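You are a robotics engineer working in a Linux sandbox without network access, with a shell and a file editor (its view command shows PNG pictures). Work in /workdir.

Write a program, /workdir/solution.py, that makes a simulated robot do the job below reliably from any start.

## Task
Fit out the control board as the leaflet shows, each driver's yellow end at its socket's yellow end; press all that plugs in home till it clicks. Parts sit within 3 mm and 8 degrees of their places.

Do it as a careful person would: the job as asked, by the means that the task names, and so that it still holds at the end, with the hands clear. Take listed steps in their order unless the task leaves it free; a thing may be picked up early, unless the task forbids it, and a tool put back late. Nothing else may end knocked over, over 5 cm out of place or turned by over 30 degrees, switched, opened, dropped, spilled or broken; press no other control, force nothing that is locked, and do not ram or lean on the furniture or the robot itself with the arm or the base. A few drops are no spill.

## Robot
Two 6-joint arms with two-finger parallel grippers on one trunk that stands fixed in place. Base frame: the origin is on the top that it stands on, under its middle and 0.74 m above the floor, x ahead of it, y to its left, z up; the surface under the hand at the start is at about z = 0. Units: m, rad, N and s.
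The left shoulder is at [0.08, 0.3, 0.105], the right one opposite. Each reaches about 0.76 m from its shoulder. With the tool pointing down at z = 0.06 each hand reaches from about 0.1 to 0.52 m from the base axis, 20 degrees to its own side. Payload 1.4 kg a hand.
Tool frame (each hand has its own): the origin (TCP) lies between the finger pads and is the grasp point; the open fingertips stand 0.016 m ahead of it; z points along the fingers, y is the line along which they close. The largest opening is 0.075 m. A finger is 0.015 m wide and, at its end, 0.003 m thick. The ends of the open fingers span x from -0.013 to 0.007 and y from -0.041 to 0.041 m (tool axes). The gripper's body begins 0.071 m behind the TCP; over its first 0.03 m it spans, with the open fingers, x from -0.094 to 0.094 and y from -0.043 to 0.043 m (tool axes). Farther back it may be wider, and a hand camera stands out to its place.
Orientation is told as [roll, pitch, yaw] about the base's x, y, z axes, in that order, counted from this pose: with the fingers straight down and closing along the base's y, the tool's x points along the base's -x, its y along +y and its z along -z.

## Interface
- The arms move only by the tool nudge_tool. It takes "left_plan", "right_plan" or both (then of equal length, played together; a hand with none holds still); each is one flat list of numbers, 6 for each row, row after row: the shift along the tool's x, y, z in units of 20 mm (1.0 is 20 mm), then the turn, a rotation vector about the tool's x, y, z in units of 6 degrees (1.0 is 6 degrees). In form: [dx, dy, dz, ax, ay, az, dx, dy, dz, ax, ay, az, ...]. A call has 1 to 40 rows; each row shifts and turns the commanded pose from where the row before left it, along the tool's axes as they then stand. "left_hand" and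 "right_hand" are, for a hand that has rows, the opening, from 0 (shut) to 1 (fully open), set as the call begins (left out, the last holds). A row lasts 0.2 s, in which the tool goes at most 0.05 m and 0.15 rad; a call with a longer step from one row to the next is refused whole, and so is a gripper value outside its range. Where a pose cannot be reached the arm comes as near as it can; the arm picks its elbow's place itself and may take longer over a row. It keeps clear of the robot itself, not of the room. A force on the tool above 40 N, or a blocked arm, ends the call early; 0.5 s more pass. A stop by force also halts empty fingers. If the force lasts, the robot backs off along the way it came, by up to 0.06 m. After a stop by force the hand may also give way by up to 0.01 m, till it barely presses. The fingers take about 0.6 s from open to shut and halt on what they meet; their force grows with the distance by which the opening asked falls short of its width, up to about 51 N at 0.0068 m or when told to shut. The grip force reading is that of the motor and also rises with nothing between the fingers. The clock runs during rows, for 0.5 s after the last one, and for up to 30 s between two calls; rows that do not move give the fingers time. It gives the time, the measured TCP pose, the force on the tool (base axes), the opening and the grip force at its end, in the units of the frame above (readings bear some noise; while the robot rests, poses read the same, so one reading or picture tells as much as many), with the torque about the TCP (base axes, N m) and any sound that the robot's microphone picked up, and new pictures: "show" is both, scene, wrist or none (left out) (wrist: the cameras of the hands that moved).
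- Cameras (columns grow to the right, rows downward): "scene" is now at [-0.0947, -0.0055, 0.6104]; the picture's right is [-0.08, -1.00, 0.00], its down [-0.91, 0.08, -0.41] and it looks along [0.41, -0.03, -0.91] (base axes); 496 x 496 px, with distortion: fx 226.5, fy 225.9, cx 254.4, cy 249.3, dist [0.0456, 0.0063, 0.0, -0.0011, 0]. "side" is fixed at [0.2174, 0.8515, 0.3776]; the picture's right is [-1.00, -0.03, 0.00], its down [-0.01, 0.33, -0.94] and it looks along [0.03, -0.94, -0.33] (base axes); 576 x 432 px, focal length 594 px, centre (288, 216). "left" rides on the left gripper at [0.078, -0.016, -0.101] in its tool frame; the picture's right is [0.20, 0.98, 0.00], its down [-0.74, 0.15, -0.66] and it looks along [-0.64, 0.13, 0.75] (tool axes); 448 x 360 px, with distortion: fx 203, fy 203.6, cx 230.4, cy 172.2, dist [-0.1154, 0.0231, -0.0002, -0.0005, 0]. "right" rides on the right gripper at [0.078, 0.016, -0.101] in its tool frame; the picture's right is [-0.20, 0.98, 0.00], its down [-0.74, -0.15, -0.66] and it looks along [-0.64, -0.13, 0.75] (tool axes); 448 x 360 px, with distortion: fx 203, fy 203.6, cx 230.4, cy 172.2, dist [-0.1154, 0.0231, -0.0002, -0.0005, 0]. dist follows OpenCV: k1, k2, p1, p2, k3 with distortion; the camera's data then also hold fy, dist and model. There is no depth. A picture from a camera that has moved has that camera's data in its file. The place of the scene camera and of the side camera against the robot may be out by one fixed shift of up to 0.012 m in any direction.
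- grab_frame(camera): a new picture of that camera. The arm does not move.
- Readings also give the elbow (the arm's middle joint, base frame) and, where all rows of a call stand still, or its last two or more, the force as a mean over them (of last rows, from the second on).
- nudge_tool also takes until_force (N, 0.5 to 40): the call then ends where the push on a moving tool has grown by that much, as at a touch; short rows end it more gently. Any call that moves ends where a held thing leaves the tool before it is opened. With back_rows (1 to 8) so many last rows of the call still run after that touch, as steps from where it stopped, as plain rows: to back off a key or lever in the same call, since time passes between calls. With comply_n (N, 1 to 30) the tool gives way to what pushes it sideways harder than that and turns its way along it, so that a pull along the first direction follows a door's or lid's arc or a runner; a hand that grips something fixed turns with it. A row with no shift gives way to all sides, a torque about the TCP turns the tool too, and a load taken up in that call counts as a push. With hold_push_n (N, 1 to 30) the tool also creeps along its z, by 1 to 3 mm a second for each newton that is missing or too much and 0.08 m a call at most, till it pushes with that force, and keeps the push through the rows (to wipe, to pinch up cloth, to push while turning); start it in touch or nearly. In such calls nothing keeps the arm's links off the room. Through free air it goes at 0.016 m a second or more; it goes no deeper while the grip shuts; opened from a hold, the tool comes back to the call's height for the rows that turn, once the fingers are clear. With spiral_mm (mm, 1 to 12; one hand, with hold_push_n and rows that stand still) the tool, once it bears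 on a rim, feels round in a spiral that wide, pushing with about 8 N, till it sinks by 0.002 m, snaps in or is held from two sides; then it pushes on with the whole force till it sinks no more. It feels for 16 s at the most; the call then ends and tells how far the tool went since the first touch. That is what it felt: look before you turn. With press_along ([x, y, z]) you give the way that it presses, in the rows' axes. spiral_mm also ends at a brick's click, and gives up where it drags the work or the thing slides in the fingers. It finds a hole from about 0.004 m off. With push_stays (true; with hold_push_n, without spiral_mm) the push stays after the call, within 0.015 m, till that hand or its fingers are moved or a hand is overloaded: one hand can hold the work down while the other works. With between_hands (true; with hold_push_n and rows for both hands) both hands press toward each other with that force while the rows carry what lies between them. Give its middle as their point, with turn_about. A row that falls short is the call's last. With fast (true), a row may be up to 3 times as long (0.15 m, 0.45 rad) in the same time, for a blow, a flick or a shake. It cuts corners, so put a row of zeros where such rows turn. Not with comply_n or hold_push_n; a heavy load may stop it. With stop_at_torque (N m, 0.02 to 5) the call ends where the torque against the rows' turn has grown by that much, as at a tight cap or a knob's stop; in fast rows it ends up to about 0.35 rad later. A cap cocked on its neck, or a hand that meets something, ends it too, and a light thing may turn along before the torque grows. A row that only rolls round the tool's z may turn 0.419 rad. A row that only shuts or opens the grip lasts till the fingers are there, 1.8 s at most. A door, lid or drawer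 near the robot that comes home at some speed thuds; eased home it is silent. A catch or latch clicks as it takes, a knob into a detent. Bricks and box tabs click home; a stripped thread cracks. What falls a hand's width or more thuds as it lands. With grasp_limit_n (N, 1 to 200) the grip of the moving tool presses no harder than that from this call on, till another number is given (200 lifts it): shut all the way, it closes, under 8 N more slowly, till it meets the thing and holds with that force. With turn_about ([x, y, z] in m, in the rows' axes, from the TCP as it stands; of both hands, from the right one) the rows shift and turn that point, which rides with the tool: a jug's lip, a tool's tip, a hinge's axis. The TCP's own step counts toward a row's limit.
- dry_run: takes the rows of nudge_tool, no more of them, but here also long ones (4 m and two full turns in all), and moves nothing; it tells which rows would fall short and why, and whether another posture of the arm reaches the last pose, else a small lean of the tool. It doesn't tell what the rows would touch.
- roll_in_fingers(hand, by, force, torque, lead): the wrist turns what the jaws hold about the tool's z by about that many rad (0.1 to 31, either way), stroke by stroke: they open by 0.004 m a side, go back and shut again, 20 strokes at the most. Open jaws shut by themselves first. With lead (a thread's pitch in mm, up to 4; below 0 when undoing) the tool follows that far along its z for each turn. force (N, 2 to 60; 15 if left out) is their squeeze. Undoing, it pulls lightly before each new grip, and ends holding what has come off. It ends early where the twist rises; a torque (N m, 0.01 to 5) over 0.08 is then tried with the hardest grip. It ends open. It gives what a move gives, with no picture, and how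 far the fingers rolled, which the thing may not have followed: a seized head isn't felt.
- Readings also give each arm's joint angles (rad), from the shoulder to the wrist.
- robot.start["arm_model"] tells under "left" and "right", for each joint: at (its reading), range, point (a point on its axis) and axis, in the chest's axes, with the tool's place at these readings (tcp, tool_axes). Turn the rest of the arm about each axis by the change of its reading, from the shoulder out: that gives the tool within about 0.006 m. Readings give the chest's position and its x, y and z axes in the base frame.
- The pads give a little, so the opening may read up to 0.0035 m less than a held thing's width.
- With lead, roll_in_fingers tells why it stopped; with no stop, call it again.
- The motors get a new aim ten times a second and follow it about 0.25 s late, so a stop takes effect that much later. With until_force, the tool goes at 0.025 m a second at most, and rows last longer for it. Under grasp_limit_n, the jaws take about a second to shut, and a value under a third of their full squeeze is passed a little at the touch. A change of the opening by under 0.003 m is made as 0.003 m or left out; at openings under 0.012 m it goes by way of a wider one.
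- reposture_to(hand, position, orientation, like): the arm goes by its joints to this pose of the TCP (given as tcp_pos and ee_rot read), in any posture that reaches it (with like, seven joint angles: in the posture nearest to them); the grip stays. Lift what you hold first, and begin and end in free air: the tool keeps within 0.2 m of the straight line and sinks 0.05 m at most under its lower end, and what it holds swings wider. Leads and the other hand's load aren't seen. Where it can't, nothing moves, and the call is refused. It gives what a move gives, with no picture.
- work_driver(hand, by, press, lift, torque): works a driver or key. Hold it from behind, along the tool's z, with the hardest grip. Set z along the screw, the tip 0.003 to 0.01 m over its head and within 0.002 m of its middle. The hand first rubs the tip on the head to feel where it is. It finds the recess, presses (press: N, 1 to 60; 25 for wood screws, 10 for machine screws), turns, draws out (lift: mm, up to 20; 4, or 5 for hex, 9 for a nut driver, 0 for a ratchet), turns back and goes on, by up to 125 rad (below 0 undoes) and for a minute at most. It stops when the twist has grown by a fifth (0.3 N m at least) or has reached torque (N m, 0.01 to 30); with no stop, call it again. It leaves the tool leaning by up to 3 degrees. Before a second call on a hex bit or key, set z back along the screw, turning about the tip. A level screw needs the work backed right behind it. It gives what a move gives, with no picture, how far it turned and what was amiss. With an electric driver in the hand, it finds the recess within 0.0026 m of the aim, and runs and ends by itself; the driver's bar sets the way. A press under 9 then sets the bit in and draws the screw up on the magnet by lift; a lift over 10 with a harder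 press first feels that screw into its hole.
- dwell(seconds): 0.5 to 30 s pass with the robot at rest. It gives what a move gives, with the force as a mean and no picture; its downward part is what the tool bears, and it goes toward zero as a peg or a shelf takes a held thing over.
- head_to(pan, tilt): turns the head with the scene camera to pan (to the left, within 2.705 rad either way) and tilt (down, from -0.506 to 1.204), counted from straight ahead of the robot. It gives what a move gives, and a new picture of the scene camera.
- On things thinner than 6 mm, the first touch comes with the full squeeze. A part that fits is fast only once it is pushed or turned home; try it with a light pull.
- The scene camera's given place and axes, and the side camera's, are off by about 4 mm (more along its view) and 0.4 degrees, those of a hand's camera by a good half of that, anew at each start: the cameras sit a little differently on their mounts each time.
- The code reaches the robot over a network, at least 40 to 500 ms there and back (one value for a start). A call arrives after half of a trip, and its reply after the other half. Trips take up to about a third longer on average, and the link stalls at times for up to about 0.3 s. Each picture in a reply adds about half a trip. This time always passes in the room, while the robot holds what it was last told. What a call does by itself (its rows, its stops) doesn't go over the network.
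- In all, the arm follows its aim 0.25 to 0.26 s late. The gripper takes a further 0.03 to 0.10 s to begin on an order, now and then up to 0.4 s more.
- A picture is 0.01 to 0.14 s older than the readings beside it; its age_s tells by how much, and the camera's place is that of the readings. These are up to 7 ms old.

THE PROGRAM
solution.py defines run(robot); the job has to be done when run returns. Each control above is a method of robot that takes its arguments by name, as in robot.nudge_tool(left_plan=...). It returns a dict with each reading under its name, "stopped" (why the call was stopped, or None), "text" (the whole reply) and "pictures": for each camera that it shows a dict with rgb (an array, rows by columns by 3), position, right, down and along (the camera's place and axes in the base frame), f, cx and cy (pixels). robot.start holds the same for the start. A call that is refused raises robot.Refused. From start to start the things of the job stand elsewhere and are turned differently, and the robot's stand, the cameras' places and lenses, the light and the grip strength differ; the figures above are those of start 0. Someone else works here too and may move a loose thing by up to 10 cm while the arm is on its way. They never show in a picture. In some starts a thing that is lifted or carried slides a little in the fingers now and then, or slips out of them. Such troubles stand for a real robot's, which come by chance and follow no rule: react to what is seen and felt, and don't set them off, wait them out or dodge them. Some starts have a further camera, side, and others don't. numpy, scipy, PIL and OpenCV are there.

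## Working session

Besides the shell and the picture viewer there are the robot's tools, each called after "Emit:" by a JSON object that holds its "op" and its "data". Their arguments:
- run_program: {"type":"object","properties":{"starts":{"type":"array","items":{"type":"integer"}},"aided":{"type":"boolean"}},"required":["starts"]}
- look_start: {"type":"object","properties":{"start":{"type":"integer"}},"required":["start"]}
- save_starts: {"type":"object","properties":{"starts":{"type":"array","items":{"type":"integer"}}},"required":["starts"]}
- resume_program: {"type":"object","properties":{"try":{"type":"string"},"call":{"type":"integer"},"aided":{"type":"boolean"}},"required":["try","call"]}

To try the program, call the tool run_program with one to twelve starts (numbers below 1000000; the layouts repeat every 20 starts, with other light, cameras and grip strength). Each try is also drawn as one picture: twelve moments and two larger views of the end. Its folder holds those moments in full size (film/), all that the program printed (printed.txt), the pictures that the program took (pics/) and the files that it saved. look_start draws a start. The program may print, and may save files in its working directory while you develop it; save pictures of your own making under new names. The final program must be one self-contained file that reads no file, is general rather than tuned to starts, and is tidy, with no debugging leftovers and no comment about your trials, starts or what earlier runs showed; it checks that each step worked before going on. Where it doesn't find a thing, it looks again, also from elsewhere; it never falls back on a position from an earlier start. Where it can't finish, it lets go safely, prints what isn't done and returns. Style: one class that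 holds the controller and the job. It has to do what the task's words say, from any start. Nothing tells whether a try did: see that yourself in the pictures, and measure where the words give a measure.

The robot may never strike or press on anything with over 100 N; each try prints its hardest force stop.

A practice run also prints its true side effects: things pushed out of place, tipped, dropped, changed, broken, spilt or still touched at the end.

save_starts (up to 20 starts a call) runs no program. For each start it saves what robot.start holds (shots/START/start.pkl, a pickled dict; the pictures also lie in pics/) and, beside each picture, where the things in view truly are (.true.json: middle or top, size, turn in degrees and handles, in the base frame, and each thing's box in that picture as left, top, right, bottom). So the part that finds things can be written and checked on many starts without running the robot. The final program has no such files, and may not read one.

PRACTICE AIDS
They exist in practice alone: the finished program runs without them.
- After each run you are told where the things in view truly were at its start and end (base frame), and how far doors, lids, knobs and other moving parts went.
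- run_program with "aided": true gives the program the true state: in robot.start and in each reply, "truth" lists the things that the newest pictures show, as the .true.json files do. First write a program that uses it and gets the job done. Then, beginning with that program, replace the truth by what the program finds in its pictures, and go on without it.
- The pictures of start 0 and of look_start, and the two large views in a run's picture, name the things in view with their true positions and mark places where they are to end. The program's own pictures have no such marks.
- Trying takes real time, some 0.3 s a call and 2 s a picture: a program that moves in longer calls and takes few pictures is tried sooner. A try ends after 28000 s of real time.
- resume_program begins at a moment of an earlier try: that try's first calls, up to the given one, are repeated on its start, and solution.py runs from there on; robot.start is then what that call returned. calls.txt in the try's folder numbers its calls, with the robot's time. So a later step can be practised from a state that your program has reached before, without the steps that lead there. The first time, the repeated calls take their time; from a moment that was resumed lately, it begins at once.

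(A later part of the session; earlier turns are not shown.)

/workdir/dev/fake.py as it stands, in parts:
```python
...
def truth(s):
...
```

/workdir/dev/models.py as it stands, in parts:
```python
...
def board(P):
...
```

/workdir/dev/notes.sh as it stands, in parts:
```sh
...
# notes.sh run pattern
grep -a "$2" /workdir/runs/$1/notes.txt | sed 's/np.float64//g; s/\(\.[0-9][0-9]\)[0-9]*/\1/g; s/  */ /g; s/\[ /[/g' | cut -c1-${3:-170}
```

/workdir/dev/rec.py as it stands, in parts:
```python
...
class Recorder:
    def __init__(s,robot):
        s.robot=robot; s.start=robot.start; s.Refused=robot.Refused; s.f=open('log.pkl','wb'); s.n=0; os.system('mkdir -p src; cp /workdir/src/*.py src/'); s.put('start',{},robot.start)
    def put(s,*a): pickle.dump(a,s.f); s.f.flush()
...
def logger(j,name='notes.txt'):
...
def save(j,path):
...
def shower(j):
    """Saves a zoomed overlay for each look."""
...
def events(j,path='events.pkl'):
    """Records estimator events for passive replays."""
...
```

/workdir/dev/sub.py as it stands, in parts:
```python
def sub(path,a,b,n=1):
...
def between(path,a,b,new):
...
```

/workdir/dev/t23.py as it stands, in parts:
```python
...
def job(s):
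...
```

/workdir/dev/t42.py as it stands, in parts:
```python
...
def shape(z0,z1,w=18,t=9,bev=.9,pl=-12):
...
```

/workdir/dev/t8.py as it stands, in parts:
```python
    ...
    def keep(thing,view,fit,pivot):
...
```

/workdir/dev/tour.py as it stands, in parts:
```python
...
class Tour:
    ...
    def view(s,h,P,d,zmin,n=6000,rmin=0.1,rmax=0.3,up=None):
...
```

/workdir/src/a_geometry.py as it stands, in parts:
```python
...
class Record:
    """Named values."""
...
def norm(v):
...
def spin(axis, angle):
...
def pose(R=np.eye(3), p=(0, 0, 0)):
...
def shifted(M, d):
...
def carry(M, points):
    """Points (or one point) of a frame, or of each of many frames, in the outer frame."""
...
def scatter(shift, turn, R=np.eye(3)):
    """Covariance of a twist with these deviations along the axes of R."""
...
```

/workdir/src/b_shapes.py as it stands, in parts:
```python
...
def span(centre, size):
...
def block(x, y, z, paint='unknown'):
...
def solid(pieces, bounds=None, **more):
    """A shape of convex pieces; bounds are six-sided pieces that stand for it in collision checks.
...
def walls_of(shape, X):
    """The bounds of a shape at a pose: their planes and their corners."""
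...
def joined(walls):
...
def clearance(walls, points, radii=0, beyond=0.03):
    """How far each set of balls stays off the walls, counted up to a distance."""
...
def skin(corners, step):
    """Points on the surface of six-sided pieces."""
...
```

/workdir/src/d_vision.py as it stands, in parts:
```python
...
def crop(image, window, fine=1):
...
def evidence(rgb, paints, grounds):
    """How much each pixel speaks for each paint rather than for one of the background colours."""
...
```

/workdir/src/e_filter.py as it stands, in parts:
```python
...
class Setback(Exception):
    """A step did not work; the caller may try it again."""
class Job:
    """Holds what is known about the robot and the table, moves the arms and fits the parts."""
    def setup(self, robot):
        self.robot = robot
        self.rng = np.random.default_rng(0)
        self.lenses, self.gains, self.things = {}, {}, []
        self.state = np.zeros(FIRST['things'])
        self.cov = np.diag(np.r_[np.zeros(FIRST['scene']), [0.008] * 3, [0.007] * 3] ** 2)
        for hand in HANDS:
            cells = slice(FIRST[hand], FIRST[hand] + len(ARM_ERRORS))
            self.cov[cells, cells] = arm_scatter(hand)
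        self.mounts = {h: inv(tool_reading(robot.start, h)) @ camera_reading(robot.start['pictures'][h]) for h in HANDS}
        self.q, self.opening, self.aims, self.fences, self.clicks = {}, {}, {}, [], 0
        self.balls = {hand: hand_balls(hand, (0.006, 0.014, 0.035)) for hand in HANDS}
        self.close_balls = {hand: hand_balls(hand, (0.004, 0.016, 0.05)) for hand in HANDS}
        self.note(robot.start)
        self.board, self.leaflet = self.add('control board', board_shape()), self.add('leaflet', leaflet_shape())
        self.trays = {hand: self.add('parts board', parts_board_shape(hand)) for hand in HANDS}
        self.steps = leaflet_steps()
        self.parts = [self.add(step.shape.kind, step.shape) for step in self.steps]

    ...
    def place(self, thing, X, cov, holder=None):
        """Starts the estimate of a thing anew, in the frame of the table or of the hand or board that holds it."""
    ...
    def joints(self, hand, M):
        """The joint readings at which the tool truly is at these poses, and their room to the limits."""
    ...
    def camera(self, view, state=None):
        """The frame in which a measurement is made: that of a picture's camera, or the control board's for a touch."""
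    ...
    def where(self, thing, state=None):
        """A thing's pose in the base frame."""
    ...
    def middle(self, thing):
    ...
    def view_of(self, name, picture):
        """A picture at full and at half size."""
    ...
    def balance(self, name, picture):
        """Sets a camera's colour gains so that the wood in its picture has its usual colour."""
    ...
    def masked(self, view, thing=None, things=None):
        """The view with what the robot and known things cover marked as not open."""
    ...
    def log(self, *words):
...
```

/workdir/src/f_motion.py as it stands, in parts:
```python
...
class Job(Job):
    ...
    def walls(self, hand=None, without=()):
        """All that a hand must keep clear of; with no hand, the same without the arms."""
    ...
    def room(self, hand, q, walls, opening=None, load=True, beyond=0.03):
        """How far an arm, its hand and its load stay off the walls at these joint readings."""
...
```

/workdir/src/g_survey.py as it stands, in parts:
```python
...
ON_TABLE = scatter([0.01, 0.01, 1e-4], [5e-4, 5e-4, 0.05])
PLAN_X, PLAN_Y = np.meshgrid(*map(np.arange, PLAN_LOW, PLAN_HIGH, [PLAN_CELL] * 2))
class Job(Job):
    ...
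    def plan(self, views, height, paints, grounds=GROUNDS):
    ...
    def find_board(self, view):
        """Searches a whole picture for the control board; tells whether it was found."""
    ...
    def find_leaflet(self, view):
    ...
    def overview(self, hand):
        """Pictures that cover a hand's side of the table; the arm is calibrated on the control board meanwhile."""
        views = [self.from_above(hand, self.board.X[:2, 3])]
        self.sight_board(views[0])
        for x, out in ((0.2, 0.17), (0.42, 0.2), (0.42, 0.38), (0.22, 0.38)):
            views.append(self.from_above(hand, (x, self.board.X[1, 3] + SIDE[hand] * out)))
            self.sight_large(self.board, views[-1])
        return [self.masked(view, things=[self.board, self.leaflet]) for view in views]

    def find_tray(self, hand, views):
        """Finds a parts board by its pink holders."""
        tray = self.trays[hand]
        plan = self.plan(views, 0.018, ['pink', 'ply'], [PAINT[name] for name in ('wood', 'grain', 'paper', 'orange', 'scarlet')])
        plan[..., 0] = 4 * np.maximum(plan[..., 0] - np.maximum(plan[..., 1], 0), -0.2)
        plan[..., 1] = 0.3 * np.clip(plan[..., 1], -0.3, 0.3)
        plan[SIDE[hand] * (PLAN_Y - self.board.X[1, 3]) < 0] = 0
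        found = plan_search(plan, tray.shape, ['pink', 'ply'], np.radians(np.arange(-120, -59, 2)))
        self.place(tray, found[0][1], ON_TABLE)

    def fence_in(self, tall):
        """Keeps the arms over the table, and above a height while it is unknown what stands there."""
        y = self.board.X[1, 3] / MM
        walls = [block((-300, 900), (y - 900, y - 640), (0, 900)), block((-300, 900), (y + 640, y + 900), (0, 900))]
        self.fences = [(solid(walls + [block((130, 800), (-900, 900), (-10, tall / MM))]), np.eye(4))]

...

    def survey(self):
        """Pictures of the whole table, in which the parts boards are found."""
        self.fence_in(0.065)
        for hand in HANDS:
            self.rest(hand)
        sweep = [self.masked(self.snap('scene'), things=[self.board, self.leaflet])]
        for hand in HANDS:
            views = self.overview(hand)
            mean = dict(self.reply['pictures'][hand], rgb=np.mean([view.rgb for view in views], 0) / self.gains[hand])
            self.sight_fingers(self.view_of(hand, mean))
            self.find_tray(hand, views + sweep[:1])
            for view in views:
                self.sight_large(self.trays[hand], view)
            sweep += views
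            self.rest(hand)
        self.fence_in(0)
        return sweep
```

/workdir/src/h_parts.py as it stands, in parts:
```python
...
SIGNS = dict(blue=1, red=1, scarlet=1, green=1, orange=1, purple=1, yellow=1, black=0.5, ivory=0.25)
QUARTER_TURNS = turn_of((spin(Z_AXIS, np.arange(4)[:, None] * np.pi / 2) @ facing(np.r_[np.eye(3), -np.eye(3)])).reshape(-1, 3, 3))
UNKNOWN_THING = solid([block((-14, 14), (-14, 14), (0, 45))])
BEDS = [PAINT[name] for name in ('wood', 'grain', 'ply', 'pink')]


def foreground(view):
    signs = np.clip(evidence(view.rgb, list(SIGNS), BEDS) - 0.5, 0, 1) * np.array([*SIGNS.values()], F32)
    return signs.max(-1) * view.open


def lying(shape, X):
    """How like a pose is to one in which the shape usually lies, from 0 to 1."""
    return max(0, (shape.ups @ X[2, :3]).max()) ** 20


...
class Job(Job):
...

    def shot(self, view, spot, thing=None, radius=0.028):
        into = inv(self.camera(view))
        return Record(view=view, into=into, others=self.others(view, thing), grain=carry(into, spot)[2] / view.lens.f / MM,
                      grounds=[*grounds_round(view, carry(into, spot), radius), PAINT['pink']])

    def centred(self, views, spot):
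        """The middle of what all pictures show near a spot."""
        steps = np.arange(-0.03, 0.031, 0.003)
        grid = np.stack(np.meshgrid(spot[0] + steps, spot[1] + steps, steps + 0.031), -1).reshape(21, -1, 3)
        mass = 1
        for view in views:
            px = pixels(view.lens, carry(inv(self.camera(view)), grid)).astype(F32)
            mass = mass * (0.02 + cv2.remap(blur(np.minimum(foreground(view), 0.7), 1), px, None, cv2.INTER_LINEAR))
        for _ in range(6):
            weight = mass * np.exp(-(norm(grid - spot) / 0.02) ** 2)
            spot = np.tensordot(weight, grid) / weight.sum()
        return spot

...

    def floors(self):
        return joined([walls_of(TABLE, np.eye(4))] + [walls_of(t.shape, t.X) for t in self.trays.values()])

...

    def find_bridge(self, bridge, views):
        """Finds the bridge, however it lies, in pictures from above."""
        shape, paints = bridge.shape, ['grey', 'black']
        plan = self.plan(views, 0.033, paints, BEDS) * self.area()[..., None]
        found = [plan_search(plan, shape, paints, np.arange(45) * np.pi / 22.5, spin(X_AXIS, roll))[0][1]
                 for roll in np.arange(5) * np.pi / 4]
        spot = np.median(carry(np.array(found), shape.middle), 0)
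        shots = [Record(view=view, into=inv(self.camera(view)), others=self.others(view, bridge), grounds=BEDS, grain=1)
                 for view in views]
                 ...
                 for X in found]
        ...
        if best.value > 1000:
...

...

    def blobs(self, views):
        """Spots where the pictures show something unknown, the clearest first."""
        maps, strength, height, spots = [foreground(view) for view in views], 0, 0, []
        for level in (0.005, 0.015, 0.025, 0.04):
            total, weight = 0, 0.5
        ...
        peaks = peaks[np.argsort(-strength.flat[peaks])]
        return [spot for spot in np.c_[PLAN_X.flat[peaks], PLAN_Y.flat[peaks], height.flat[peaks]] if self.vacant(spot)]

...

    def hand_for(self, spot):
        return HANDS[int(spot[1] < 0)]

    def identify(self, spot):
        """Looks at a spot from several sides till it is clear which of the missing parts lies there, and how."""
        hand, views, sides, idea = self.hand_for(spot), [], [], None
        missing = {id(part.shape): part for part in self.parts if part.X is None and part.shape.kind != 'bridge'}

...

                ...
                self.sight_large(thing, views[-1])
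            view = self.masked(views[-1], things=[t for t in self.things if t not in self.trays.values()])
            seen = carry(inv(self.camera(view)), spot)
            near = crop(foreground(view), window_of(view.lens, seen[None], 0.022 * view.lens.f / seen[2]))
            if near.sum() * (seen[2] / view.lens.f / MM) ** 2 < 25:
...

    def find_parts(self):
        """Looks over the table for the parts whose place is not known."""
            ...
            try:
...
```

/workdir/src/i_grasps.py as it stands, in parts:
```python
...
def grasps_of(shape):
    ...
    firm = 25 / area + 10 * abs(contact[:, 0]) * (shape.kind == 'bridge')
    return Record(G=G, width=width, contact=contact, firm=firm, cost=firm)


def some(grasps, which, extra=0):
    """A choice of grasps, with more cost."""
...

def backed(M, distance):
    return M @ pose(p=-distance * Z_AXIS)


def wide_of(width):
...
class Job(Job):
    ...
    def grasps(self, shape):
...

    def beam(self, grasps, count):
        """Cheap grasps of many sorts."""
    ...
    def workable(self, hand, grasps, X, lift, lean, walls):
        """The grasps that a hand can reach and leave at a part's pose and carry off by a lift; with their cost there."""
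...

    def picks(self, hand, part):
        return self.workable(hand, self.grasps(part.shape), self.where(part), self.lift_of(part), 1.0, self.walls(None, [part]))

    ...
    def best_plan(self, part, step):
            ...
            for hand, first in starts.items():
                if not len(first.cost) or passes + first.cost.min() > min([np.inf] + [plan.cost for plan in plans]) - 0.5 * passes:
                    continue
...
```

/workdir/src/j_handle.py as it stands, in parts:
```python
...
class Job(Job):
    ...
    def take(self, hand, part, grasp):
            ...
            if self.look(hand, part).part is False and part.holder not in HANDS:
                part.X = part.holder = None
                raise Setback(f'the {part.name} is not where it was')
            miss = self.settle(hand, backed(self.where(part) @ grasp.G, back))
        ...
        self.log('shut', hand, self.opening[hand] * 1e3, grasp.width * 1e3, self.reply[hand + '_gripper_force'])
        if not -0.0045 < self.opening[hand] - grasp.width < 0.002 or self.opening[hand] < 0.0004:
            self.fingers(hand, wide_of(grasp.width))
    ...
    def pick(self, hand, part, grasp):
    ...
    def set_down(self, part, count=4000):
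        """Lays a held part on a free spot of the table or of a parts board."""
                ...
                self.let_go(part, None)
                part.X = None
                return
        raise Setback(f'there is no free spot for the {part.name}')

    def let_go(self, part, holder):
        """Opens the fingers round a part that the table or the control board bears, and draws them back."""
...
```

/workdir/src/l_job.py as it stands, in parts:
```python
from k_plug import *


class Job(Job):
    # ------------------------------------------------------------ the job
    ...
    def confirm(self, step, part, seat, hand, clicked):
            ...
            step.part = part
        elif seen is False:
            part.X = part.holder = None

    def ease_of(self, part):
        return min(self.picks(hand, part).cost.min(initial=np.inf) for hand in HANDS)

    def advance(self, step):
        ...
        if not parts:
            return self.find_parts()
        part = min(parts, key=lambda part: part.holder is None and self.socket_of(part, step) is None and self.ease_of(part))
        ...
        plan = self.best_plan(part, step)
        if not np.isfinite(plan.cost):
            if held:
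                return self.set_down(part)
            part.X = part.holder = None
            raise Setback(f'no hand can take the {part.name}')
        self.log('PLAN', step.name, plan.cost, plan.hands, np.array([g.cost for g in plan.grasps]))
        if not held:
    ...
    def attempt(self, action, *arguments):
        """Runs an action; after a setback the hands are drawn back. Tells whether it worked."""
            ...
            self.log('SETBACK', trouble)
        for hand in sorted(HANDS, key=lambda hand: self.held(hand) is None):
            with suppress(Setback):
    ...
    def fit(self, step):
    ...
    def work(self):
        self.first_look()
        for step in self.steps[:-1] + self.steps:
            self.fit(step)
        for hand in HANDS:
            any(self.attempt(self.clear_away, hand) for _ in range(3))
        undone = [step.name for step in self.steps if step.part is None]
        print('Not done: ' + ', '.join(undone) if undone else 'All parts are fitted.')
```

```bash
cd /workdir; cat > dev/t48.py <<'E'
from t23 import *
from fake import truth
for s,ks in ((6,(5,7)),(7,(6,8)),(8,(6,)),(9,(6,)),(4,(6,))):
    j=job(s); T=truth(s)
    for k in ks:
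        p=j.parts[k]; m=j.middle(p); t=min(T,key=lambda t:norm(np.array(t['centre'])-m)); sk=carry(p.X,p.shape.skin)
        near={o.name+str(j.things.index(o)):round(float(clearance(walls_of(o.shape,j.where(o)),sk))*1e3,1) for o in j.things if o is not p and o.X is not None}
        out=[]
        for h in HANDS:
            g=j.grasps(p.shape); M=p.X@g.G; q,reach=j.joints(h,np.array([M,backed(M,.035),shifted(M,.04*Z_AXIS)])); tilt=np.arccos(np.clip(-M[:,2,2],-1,1)); keep=(reach.min(0)>.06)&(tilt<1.0)
            out.append((int(keep.sum()),round(float(j.room(h,q[0,keep],j.walls(None,[p]),wide_of(g.width[keep])[:,None,None],False,.006).max())*1e3,1) if keep.any() else None))
        print(s,k,(m*1e3).round(1),'true',t['name'][:9],t['centre'],t['tilt'],t['foot_top_z'],{a:b for a,b in near.items() if b<25},out)
print([(s,[ (t['name'][:5],t['centre']) for t in truth(s) if t['name'][:4] not in('leaf','part','cont','fan ') and (t['centre'][0]>.5 or t['centre'][0]<.17)]) for s in range(20) if any(t['name'][:4] not in('leaf','part','cont','fan ') and (t['centre'][0]>.5 or t['centre'][0]<.17) for t in truth(s))])
E
python3 dev/t48.py
```

```text
6 5 [ 160.5 -182.     2.4] true blade fus [0.161, -0.181, 0.002] 87 [-0.001, 0.006] {'parts board3': -0.6} [(91, -3.3), (155, -3.1)]
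6 7 [297.8 -57.9  -0.6] true blade fus [0.298, -0.058, 0.002] 87 [-0.001, 0.006] {'parts board3': 8.5} [(344, -2.0), (106, -2.2)]
7 6 [ 413.3 -363.5    8.4] true blade fus [0.413, -0.363, 0.011] 87 [0.008, 0.015] {'parts board3': -2.7} [(0, None), (133, -2.0)]
7 8 [534.4 250.7  14. ] true bed relay [0.532, 0.251, 0.018] 90 [0.0, 0.036] {'parts board2': 0.8} [(0, None), (0, None)]
8 6 [ 330.7 -360.9    7.3] true blade fus [0.33, -0.358, 0.011] 87 [0.008, 0.015] {'parts board3': -3.9} [(0, None), (225, -3.0)]
9 6 [ 213.  -135.7    2.3] true blade fus [0.216, -0.135, 0.002] 87 [-0.001, 0.006] {'parts board3': 0.1} [(118, -1.9), (155, -1.7)]
4 6 [ 425.6 -168.3    2.1] true blade fus [0.427, -0.168, 0.007] 50 [-0.002, 0.016] {'parts board3': -3.1} [(97, -3.4), (295, -1.8)]
[(1, [('axis ', [0.519, 0.347, 0.011]), ('extru', [0.552, 0.167, 0.012])]), (3, [('bed r', [0.507, 0.403, 0.023])]), (6, [('blade', [0.161, -0.181, 0.002])]), (7, [('bed r', [0.532, 0.251, 0.018])]), (11, [('axis ', [0.538, 0.148, 0.011])]), (13, [('bed r', [0.526, 0.437, 0.02])]), (16, [('blade', [0.166, -0.15, 0.002])]), (17, [('axis ', [0.143, 0.327, 0.008]), ('axis ', [0.167, 0.14, 0.011])]), (18, [('axis ', [0.521, 0.341, 0.013])])]
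```

```bash
cd /workdir; python3 - <<'E'
import sys; sys.path[:0]=['dev']
from sub import *
H='src/h_parts.py'
between(H,"def foreground(view):","def lying(","")
sub(H,"""BEDS = [PAINT[name] for name in ('wood', 'grain', 'ply', 'pink')]
""","""BEDS = [PAINT[name] for name in ('wood', 'grain', 'ply', 'pink')]
BOARD_BEDS = BEDS + [PAINT[name] for name in ('pcb', 'terminal', 'black', 'case', 'yellow', 'cream', 'steel')]
""")
sub(H,"""    def shot(self,""",'''    def aboard(self, spot):
        """Whether a spot lies over the control board."""
        return bool((abs(carry(inv(self.board.X), spot)[:2]) < (0.125, 0.085)).all())

    def known(self, aboard):
        """The things whose place is known, but for those on which parts are looked for."""
        return [t for t in self.things if t.X is not None and t not in [*self.trays.values()] + [self.board] * aboard]

    def marked(self, view, aboard):
        """The view with the signs of unknown parts on the table, or on the control board."""
        signs = np.clip(evidence(view.rgb, list(SIGNS), BOARD_BEDS if aboard else BEDS) - 0.5, 0, 1)
        view.signs = (signs * np.array([*SIGNS.values()], F32)).max(-1) * self.masked(view, things=self.known(aboard)).open
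        return view

    def shot(self,''')
sub(H,"steps + 0.031), -1)","steps + 0.031 + 0.04 * self.aboard(spot)), -1)")
sub(H,"np.minimum(foreground(view), 0.7)","np.minimum(view.signs, 0.7)")
between(H,"    def floors(self):","    def find_bridge(",'''    def floors(self, *more):
        return joined([walls_of(TABLE, np.eye(4))] + [walls_of(t.shape, t.X) for t in (*self.trays.values(), *more)])

    def lay(self, part, X):
        """Takes a part to lie at a pose, at the height at which it rests on what is under it."""
        shape, lifts = part.shape, np.arange(-0.003, 0.007, 0.00025)
        if shape.kind == 'stick' and X[2, 1] < 0:
            X = X @ HALF_TURN
        middle, points = carry(X, shape.middle), carry(X, shape.skin[(shape.skin[:, 2] >= 0) | (X[2, 2] < 0.9)])
        points = middle + (points - middle) * (1 if shape.kind == 'bridge' else [0.7, 0.7, 1])
        clear = clearance(self.floors(self.board), points + lifts[:, None, None] * Z_AXIS) > -0.0001
        rests = clear[-1] and not clear[0]
        self.place(part, shifted(X, rests * lifts[clear.argmax()] * Z_AXIS),
                   scatter([0.002, 0.002, 0.0007 if rests else 0.002], np.array([0.04, 0.04, 0.06]) * min(1, 0.04 / shape.radius)))

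    def forget(self, part):
        """Gives up the estimate of a part; the search for it will begin where it was."""
        self.hints.append(self.middle(part))
        part.X = part.holder = None

''')
sub(H,'''    def blobs(self, views):
        """Spots where the pictures show something unknown, the clearest first."""
        maps, strength, height, spots = [foreground(view) for view in views], 0, 0, []
        for level in (0.005, 0.015, 0.025, 0.04):''','''    def blobs(self, views, aboard):
        """Spots on the table, or on the control board, where the pictures show something unknown; the clearest first."""
        maps, strength, height = [self.marked(view, aboard).signs for view in views], 0, 0
        for level in (0.047, 0.057, 0.07) if aboard else (0.005, 0.015, 0.025, 0.04):''')
between(H,"        return [spot for spot in np.c_[PLAN_X","    def hand_for(",'''        spots = np.c_[PLAN_X.flat[peaks], PLAN_Y.flat[peaks], height.flat[peaks]]
        return [spot for spot in spots if self.aboard(spot) == aboard and self.vacant(spot)]

    def vacant(self, spot):
        """Whether a spot lies clear of all that is known."""
        known = joined([walls_of(t.shape, self.where(t)) for t in self.known(self.aboard(spot))])
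        return clearance(known, spot + np.outer([0, 0.008], Z_AXIS)) > 0.008

''')
sub(H,"""            view = self.masked(views[-1], things=[t for t in self.things if t not in self.trays.values()])
            seen = carry(inv(self.camera(view)), spot)
            near = crop(foreground(view),""","""            view = self.marked(views[-1], aboard)
            seen = carry(inv(self.camera(view)), spot)
            near = crop(view.signs,""")
sub(H,"hand, views, sides, idea = self.hand_for(spot), [], [], None","hand, aboard, views, sides, idea = HANDS[int(spot[1] < 0)], self.aboard(spot), [], [], None")
between(H,"    def hand_for(","    def identify(","")
between(H,"    def find_parts(",None,'''    def examine(self, spots):
        """Identifies what lies at these spots, as long as parts are missing."""
        while spots and any(part.X is None for part in self.parts[:-1]):
            spot = spots.pop(0)
            self.fence_in(0, [other for other in spots[:12] if norm(other - spot) > 0.03])
            with suppress(Setback):
                self.identify(spot)
            spots = [other for other in spots if self.vacant(other)]
        self.fence_in(0)

    def find_parts(self, shape):
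        """Looks for the parts whose place is not known, till one more of this shape is found."""
        def missing():
            return sum(part.X is None and part.shape is shape for part in self.parts)

        before, hints, self.hints = missing(), self.hints, []
        self.examine([spot for spot in hints if spot[2] < 0.04 + 0.05 * self.aboard(spot)])
        if missing() < before:
            return
        views, bridge = self.survey(), self.parts[-1]
        if bridge.X is None:
            self.find_bridge(bridge, views)
        self.examine(self.blobs(views, False)[:24])
        if missing() >= before:
            self.examine(self.blobs(views, True)[:4])
        if missing() >= before:
            self.forget_loose()
            raise Setback(f'the {shape.colour} {shape.kind} is not found')
''')
G='src/g_survey.py'
sub(G,"""        self.place(tray, found[0][1], ON_TABLE)
""","""        if tray.X is not None and norm(carry(found[0][1], tray.shape.marks) - carry(tray.X, tray.shape.marks)).max() > 0.025:
            self.forget_loose()
        self.place(tray, found[0][1], ON_TABLE)

    def forget_loose(self):
        for part in self.parts:
            if part.holder is None:
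                part.X = None
""")
between(G,"    def fence_in(","    def survey(",'''    def fence_in(self, tall, spots=()):
        """Keeps the arms over the table, above a height while it is unknown what stands there, and off some spots."""
        y = self.board.X[1, 3] / MM
        walls = [block((-300, 900), (y - 900, y - 640), (0, 900)), block((-300, 900), (y + 640, y + 900), (0, 900))]
        walls += [block(span(spot[0] / MM, 28), span(spot[1] / MM, 28), (0, 45)) for spot in spots]
        self.fences = [(solid(walls + [block((130, 800), (-900, 900), (-10, tall / MM))]), np.eye(4))]

    def first_look(self):
        """Sets the cameras' colours and finds the control board and the leaflet; tells whether it could."""
        for name in ('scene', *HANDS):
            self.balance(name, self.robot.start['pictures'][name])
        scene = self.view_of('scene', self.robot.start['pictures']['scene'])
        for pan, tilt in ((0, 1.0), (0.3, 1.1), (-0.3, 1.1), (0, 1.15)):
            if self.find_board(scene):
                self.find_leaflet(scene)
                return True
            scene = self.view_of('scene', self.robot.head_to(pan=pan, tilt=tilt)['pictures']['scene'])
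        return False

''')
sub(G,"(x, self.board.X[1, 3] + SIDE[hand] * out)","self.rng.normal((x, self.board.X[1, 3] + SIDE[hand] * out), 0.01)")
between(H,"UNKNOWN_THING =","BEDS =","")
sub('src/e_filter.py',"self.q, self.opening, self.aims, self.fences, self.clicks = {}, {}, {}, [], 0","self.q, self.opening, self.aims, self.fences, self.hints, self.clicks = {}, {}, {}, [], [], 0")
J='src/j_handle.py'
sub(J,"""                part.X = part.holder = None
                raise Setback(f'the {part.name} is not where""","""                self.forget(part)
                raise Setback(f'the {part.name} is not where""")
sub(J,"""                part.X = part.holder = None
            raise Setback(f'the {hand} hand has missed""","""                self.forget(part)
            raise Setback(f'the {hand} hand has missed""")
sub(J,"""                part.X = None
                return
""","""                self.forget(part)
                return
""")
sub(J,"if not -0.0045 < self.opening[hand] - grasp.width < 0.002 or","if not -grasp.give < self.opening[hand] - grasp.width < 0.002 or")
sub(J,"""    def let_go(""",'''    def shift(self, part):
        """Moves a part that cannot be gripped properly where it lies to a free spot."""
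        rough = self.rough_grasps(part)
        for hand, grasps in sorted(((hand, self.picks(hand, part, rough)) for hand in HANDS), key=lambda pair: cheapest(pair[1])):
            if len(grasps.cost):
                self.pick(hand, part, some(grasps, grasps.cost.argmin()))
                return self.set_down(part)
        self.forget(part)
        raise Setback(f'no hand can take the {part.name}')

    def let_go(''')
I='src/i_grasps.py'
sub(I,"return Record(G=G, width=width, contact=contact, firm=firm, cost=firm)","return Record(G=G, width=width, give=0.0045 + 0 * width, contact=contact, firm=firm, cost=firm)")
sub(I,"def backed(",'''def cheapest(grasps):
    return grasps.cost.min(initial=np.inf)


def backed(''')
sub(I,"""    def picks(self, hand, part):
        return self.workable(hand, self.grasps(part.shape), self.where(part),""","""    def picks(self, hand, part, grasps=None):
        return self.workable(hand, grasps or self.grasps(part.shape), self.where(part),""")
sub(I,"    def beam(",'''    def rough_grasps(self, part, count=3000):
        """Ways to pinch a lying part across its middle, whichever faces or edges the fingers meet."""
        X, middle = self.where(part), self.middle(part)
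        R = spin(Z_AXIS, self.rng.uniform(-np.pi, np.pi, count)) @ spin(Y_AXIS, self.rng.uniform(-1, 1, count)) @ DOWN
        points = carry(X, part.shape.verts) - middle
        across, depth = R[:, :, 1] @ points.T, self.rng.uniform(0.2, 0.9, count) * points[:, 2].min()
        tips = middle + R[:, :, 1] * (across.max(1) + across.min(1))[:, None] / 2 + depth[:, None] * Z_AXIS
        width = np.ptp(across, axis=1)
        cost = 30 * width + 50 * depth
        rough = Record(G=inv(X) @ pose(R, tips - R @ TIP), width=width, give=width, contact=0 * tips, firm=cost + 3, cost=cost)
        return some(rough, width < 0.06)

    def beam(''')
sub(I,"if not len(first.cost) or passes + first.cost.min() > min([np.inf] + [plan.cost for plan in plans]) - 0.5 * passes:","if 1.5 * passes + cheapest(first) >= min([np.inf] + [plan.cost for plan in plans]):")
L='src/l_job.py'
sub(L,"""        elif seen is False:
            part.X = part.holder = None""","""        elif seen is False:
            self.forget(part)""")
sub(L,"min(self.picks(hand, part).cost.min(initial=np.inf) for hand in HANDS)","min(cheapest(self.picks(hand, part)) for hand in HANDS)")
sub(L,"return self.find_parts()","return self.find_parts(step.shape)")
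sub(L,"""        if not np.isfinite(plan.cost):
            if held:
                return self.set_down(part)
            part.X = part.holder = None
            raise Setback(f'no hand can take the {part.name}')
""","""        if plan.cost > TOO_AWKWARD:
            return self.set_down(part) if held else self.shift(part)
""")
sub(L,"from k_plug import *\n","from k_plug import *\n\nTOO_AWKWARD = 12\n")
sub(L,"""        for hand in sorted(HANDS, key""","""        self.fence_in(0)
        for hand in sorted(HANDS, key""")
sub(L,"""        self.first_look()
        for step in self.steps[:-1] + self.steps:
            self.fit(step)
        for hand in HANDS:
            any(self.attempt(self.clear_away, hand) for _ in range(3))
""","""        if self.first_look():
            for step in self.steps[:-1] + self.steps:
                self.fit(step)
            for hand in HANDS:
                any(self.attempt(self.clear_away, hand) for _ in range(3))
""")
E
cat > dev/t49.py <<'E'
from t23 import *
for s,ks in ((6,(5,7)),(7,(6,8)),(8,(6,)),(9,(6,)),(4,(6,))):
    j=job(s)
    for k in ks:
        p=j.parts[k]; r=j.rough_grasps(p); print(s,k,(j.middle(p)*1e3).round(1),[round(cheapest(j.picks(h,p)),2) for h in HANDS],[round(cheapest(j.picks(h,p,r)),2) for h in HANDS])
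E
python3 dev/t49.py | sed 's/np.float64//g'
cat > solution.py <<'E'
import sys,os,shutil
if not os.path.exists('src'): shutil.copytree('/workdir/src','src',ignore=shutil.ignore_patterns('__pycache__'))
sys.path[:0]=['/workdir/dev']
from rec import *
sys.path.insert(0,os.path.abspath('src'))
from l_job import *
import resource
def run(robot):
    cv2.setNumThreads(1); robot=Recorder(robot); j=Job(); j.setup(robot); logger(j); shower(j); events(j); fit=j.fit
    def fit_saved(step):
        if step.part is None:
            save(j,f'job_{robot.n}.pkl'); j.log('STEP',step.name); fit(step)
    j.fit=fit_saved
    j.work(); print('cpu %d s, %d MB'%(time.process_time(),resource.getrusage(0).ru_maxrss/1024))
E
sed -i "s/os.system('mkdir -p src; cp \/workdir\/src\/\*.py src\/')/os.path.exists('src') or os.system('mkdir -p src; cp \/workdir\/src\/*.py src\/')/" dev/rec.py; rm -rf /tmp/fk; timeout 500 python3 dev/tfake.py 0 2>&1 | tail -12; grep -a "STEP\|SETB\|END" /tmp/fk/notes.txt | cut -c1-120 | head -20
```

```text
6 5 [ 160.5 -182.     2.2] [(inf), (inf)] [(5.32), (0.74)]
6 7 [297.8 -57.9   2.4] [(0.77), (0.77)] [(0.51), (0.51)]
7 6 [ 413.3 -363.5   11.2] [(inf), (1.13)] [(inf), (0.56)]
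7 8 [534.4 250.7  18. ] [(inf), (inf)] [(0.4), (inf)]
8 6 [ 330.7 -360.9   11.3] [(inf), (0.78)] [(inf), (0.51)]
9 6 [ 213.  -135.7    2.3] [(inf), (inf)] [(0.73), (0.75)]
4 6 [ 425.6 -168.3    7.1] [(inf), (3.61)] [(inf), (1.99)]
  File "/workdir/dev/tfake.py", line 6, in <module>
    r=Fake(int(n)); r.start['truth']=truth(int(n)); solution.run(r); print(n,'sim',r.t,r.calls,r.pics)
  File "/workdir/dev/fake.py", line 30, in __init__
    s.start=s.reply(('scene',)+HANDS)
            ~~~~~~~^^^^^^^^^^^^^^^^^^
  File "/workdir/dev/fake.py", line 46, in reply
    r=dict(stopped=None,text='',time_s=s.t,pictures={n:s.picture(n) for n in show})
                                                       ~~~~~~~~~^^^
  File "/workdir/dev/fake.py", line 39, in picture
    up=[1,1]+[.72+.28*([-X[2,0],X[2,0],-X[2,1],X[2,1],-X[2,2],X[2,2],0][q[1]]) for q in sh.keys[2:]]
                       ~~~~~~~~~~~~~~~~~~~~~~~~~~~~~~~~~~~~~~~~~~~~~~~~^^^^^^
IndexError: list index out of rangegrep: /tmp/fk/notes.txt: No such file or directory
```

```bash
cd /workdir && wc -l src/*.py && cat solution.py && sed -n 1,120p dev/fake.py
```

```text
   204 src/a_geometry.py
   108 src/b_shapes.py
   179 src/c_models.py
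   420 src/d_vision.py
   232 src/e_filter.py
   170 src/f_motion.py
   112 src/g_survey.py
   228 src/h_parts.py
   160 src/i_grasps.py
   192 src/j_handle.py
   191 src/k_plug.py
    87 src/l_job.py
  2283 total
import sys,os,shutil
if not os.path.exists('src'): shutil.copytree('/workdir/src','src',ignore=shutil.ignore_patterns('__pycache__'))
sys.path[:0]=['/workdir/dev']
from rec import *
sys.path.insert(0,os.path.abspath('src'))
from l_job import *
import resource
def run(robot):
    cv2.setNumThreads(1); robot=Recorder(robot); j=Job(); j.setup(robot); logger(j); shower(j); events(j); fit=j.fit
    def fit_saved(step):
        if step.part is None:
            save(j,f'job_{robot.n}.pkl'); j.log('STEP',step.name); fit(step)
    j.fit=fit_saved
    j.work(); print('cpu %d s, %d MB'%(time.process_time(),resource.getrusage(0).ru_maxrss/1024))
"""Kinematic stand-in for the robot, drawn with my own models."""
from rec import *
from e_filter import *
import json,copy
def truth(s):
    out=[]
    for c in ('scene','left','right'):
        for t in json.load(open(f'/workdir/shots/{s}/pics/000_{c}.true.json'))['things']:
            if not any(t['name']==u['name'] and t['centre']==u['centre'] for u in out): out.append(t)
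    return out
class Fake:
    class Refused(Exception): pass
    def __init__(s,n,seed=0):
        st=pickle.load(open(f'/workdir/shots/{n}/start.pkl','rb')); s.st=st; s.rng=np.random.default_rng(seed); s.t=0; s.calls=0; s.pics=0
        s.j=j=Job(); j.setup(Record(start=st)); j.things=[]; s.aim={h:tool_reading(st,h) for h in HANDS}
        for h in HANDS: j.state[FIRST[h]+OFFSET]=s.rng.normal(size=6)*.015; j.state[FIRST[h]+MOUNT]=s.rng.normal(size=6)*.002
        def add(name,shape,X): t=Record(name=name,shape=shape,X=X,holder=None,cells=np.arange(0)); j.things.append(t); return t
        fz=['red','blue','green']; lf=False
        for t in truth(n):
            c=np.array(t['centre']); Rz=spin(Z_AXIS,np.radians(t['yaw'])); X=pose(Rz,[*c[:2],0]); nm=t['name']
            if nm=='control board': s.board=add(nm,board_shape(),shifted(X,.0029*Z_AXIS)); yb=c[1]
            elif nm=='leaflet': lf=add(nm,solid([wedge((0,0,193,-210,210),(267,186,195,-210,210),'paper')]),X@pose(spin(Z_AXIS,np.pi/2),[0,-.0965,0]))
            elif nm=='parts board': add(nm,parts_board_shape('left' if t['size'][0]<.23 else 'right'),X)
            else:
                sh={'axis':lambda:driver_shape('blue'),'extr':lambda:driver_shape('red'),'blad':lambda:fuse_shape(fz.pop().replace('red','scarlet')),'bed ':relay_shape,'radi':radio_shape,'memo':stick_shape,'fan ':bridge_shape}[nm[:4]]()
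                tl=np.radians(t['tilt']); R=Rz@(spin(X_AXIS,tl) if nm[:4] in('memo','fan ') or t['tilt']>150 else spin(Y_AXIS,tl))
                if nm[:4]=='memo': R=Rz@spin(X_AXIS,tl)
                add(nm,sh,pose(R,c-R@sh.middle))
        if not lf: add('leaflet',solid([wedge((0,0,193,-210,210),(267,186,195,-210,210),'paper')]),pose(p=[s.board.X[0,3]+.16,yb+.05,0]))
        s.start=s.reply(('scene',)+HANDS)
    def picture(s,name):
        s.pics+=1; j=s.j; p=dict(s.st['pictures'][name]); v=j.view_of(name,p); C=j.camera(v); lens=v.lens; win=np.array([(0,0),lens.size])
        shapes=[(t.shape,j.where(t)) for t in j.things]+j.arm_shapes('left')+j.arm_shapes('right')
        img=np.zeros((lens.size[1]*2,lens.size[0]*2,3),F32)+PAINT['wood']; best=np.zeros(img.shape[:2],F32)
        for sh,X in shapes:
            w=window_of(lens,carry(inv(C)@X,sh.verts),30)
            if np.diff(w,axis=0).min()<1: continue
            k,n=render(lens,w,sh,inv(C)@X); m=n>crop(best,w,2)
            up=[1,1]+[.72+.28*([-X[2,0],X[2,0],-X[2,1],X[2,1],-X[2,2],X[2,2],0][q[1]]) for q in sh.keys[2:]]
            col=sh.colours*np.array(up,F32)[:,None]; col[1]=50; crop(img,w,2)[m]=col[k[m]]; crop(best,w,2)[m]=n[m]
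        p['rgb']=np.clip(blur(halved(img),.6)+s.rng.normal(size=v.rgb.shape)*2,0,255).astype(np.uint8)
        if name!='scene':
            G=tool_at(name,j.q[name])@j.mounts[name]; p.update(position=G[:3,3],right=G[:3,0],down=G[:3,1],along=G[:3,2])
        return p
    def reply(s,show=(),**more):
        r=dict(stopped=None,text='',time_s=s.t,pictures={n:s.picture(n) for n in show})
        for h in HANDS:
            M=tool_at(h,s.j.q[h]); R=M[:3,:3]@DOWN
            r.update({h+'_tcp_pos':M[:3,3],h+'_ee_rot':[np.arctan2(R[2,1],R[2,2]),-np.arcsin(R[2,0]),np.arctan2(R[1,0],R[0,0])],h+'_gripper_width':s.j.opening[h],
                      h+'_contact_force':[0,0,0],h+'_mean force':[0,0,0],h+'_gripper_force':40 if any(t.holder==h for t in s.j.things) else 0})
        r.update(more); return r
    def grab_frame(s,camera): return dict(pictures={camera:s.picture(camera)})
    def fingers(s,h,w):
        j=s.j; M=j.tool(h)
        for t in j.things:
            if getattr(t.shape,'skin',None) is None: continue
            X=inv(M)@j.where(t); P=carry(X,t.shape.skin); P=P[(P[:,2]<.0152)&(P[:,2]>-.02)&(P[:,0]<.007)&(P[:,0]>-.0053+(P[:,2]-.0137)*.89)&(abs(P[:,1])<j.opening[h]/2+.002)]
            if len(P) and np.ptp(P[:,1])>w:
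                if not any(u.holder==OTHER[h] for u in [t]): X[1,3]-=(P[:,1].max()+P[:,1].min())/2
                t.also=t.holder if t.holder not in(None,h) else getattr(t,'also',None); t.X,t.holder=X,h; j.opening[h]=np.ptp(P[:,1])-.001; return
            if t.holder==h: t.X,t.holder=j.where(t),None
        j.opening[h]=w
    def nudge_tool(s,show=None,**kw):
        s.calls+=1; moved=[]
        for h in HANDS:
            if h+'_plan' not in kw: continue
            rows=np.reshape(kw[h+'_plan'],(-1,6)); moved.append(h); s.t+=.2*len(rows)+.7
            assert 1<=len(rows)<=40 and norm(rows[:,:3]).max()<=2.5 and norm(rows[:,3:]).max()*np.radians(6)<=.15,(len(rows),norm(rows[:,:3]).max(),norm(rows[:,3:]).max())
            if h+'_hand' in kw: s.fingers(h,kw[h+'_hand']*.075)
            for r in rows:
                s.aim[h]=s.aim[h]@pose(rot(r[3:]*np.radians(6)),r[:3]*.02); q,room=joints_for(h,s.aim[h])
                if room<-.03: print('FAKE: out of reach',h,q,room); s.aim[h]=tool_at(h,s.j.q[h]); break
                s.j.q[h]=q
        return s.reply({'wrist':moved,'both':moved+['scene'],'scene':['scene']}.get(show,()))
```

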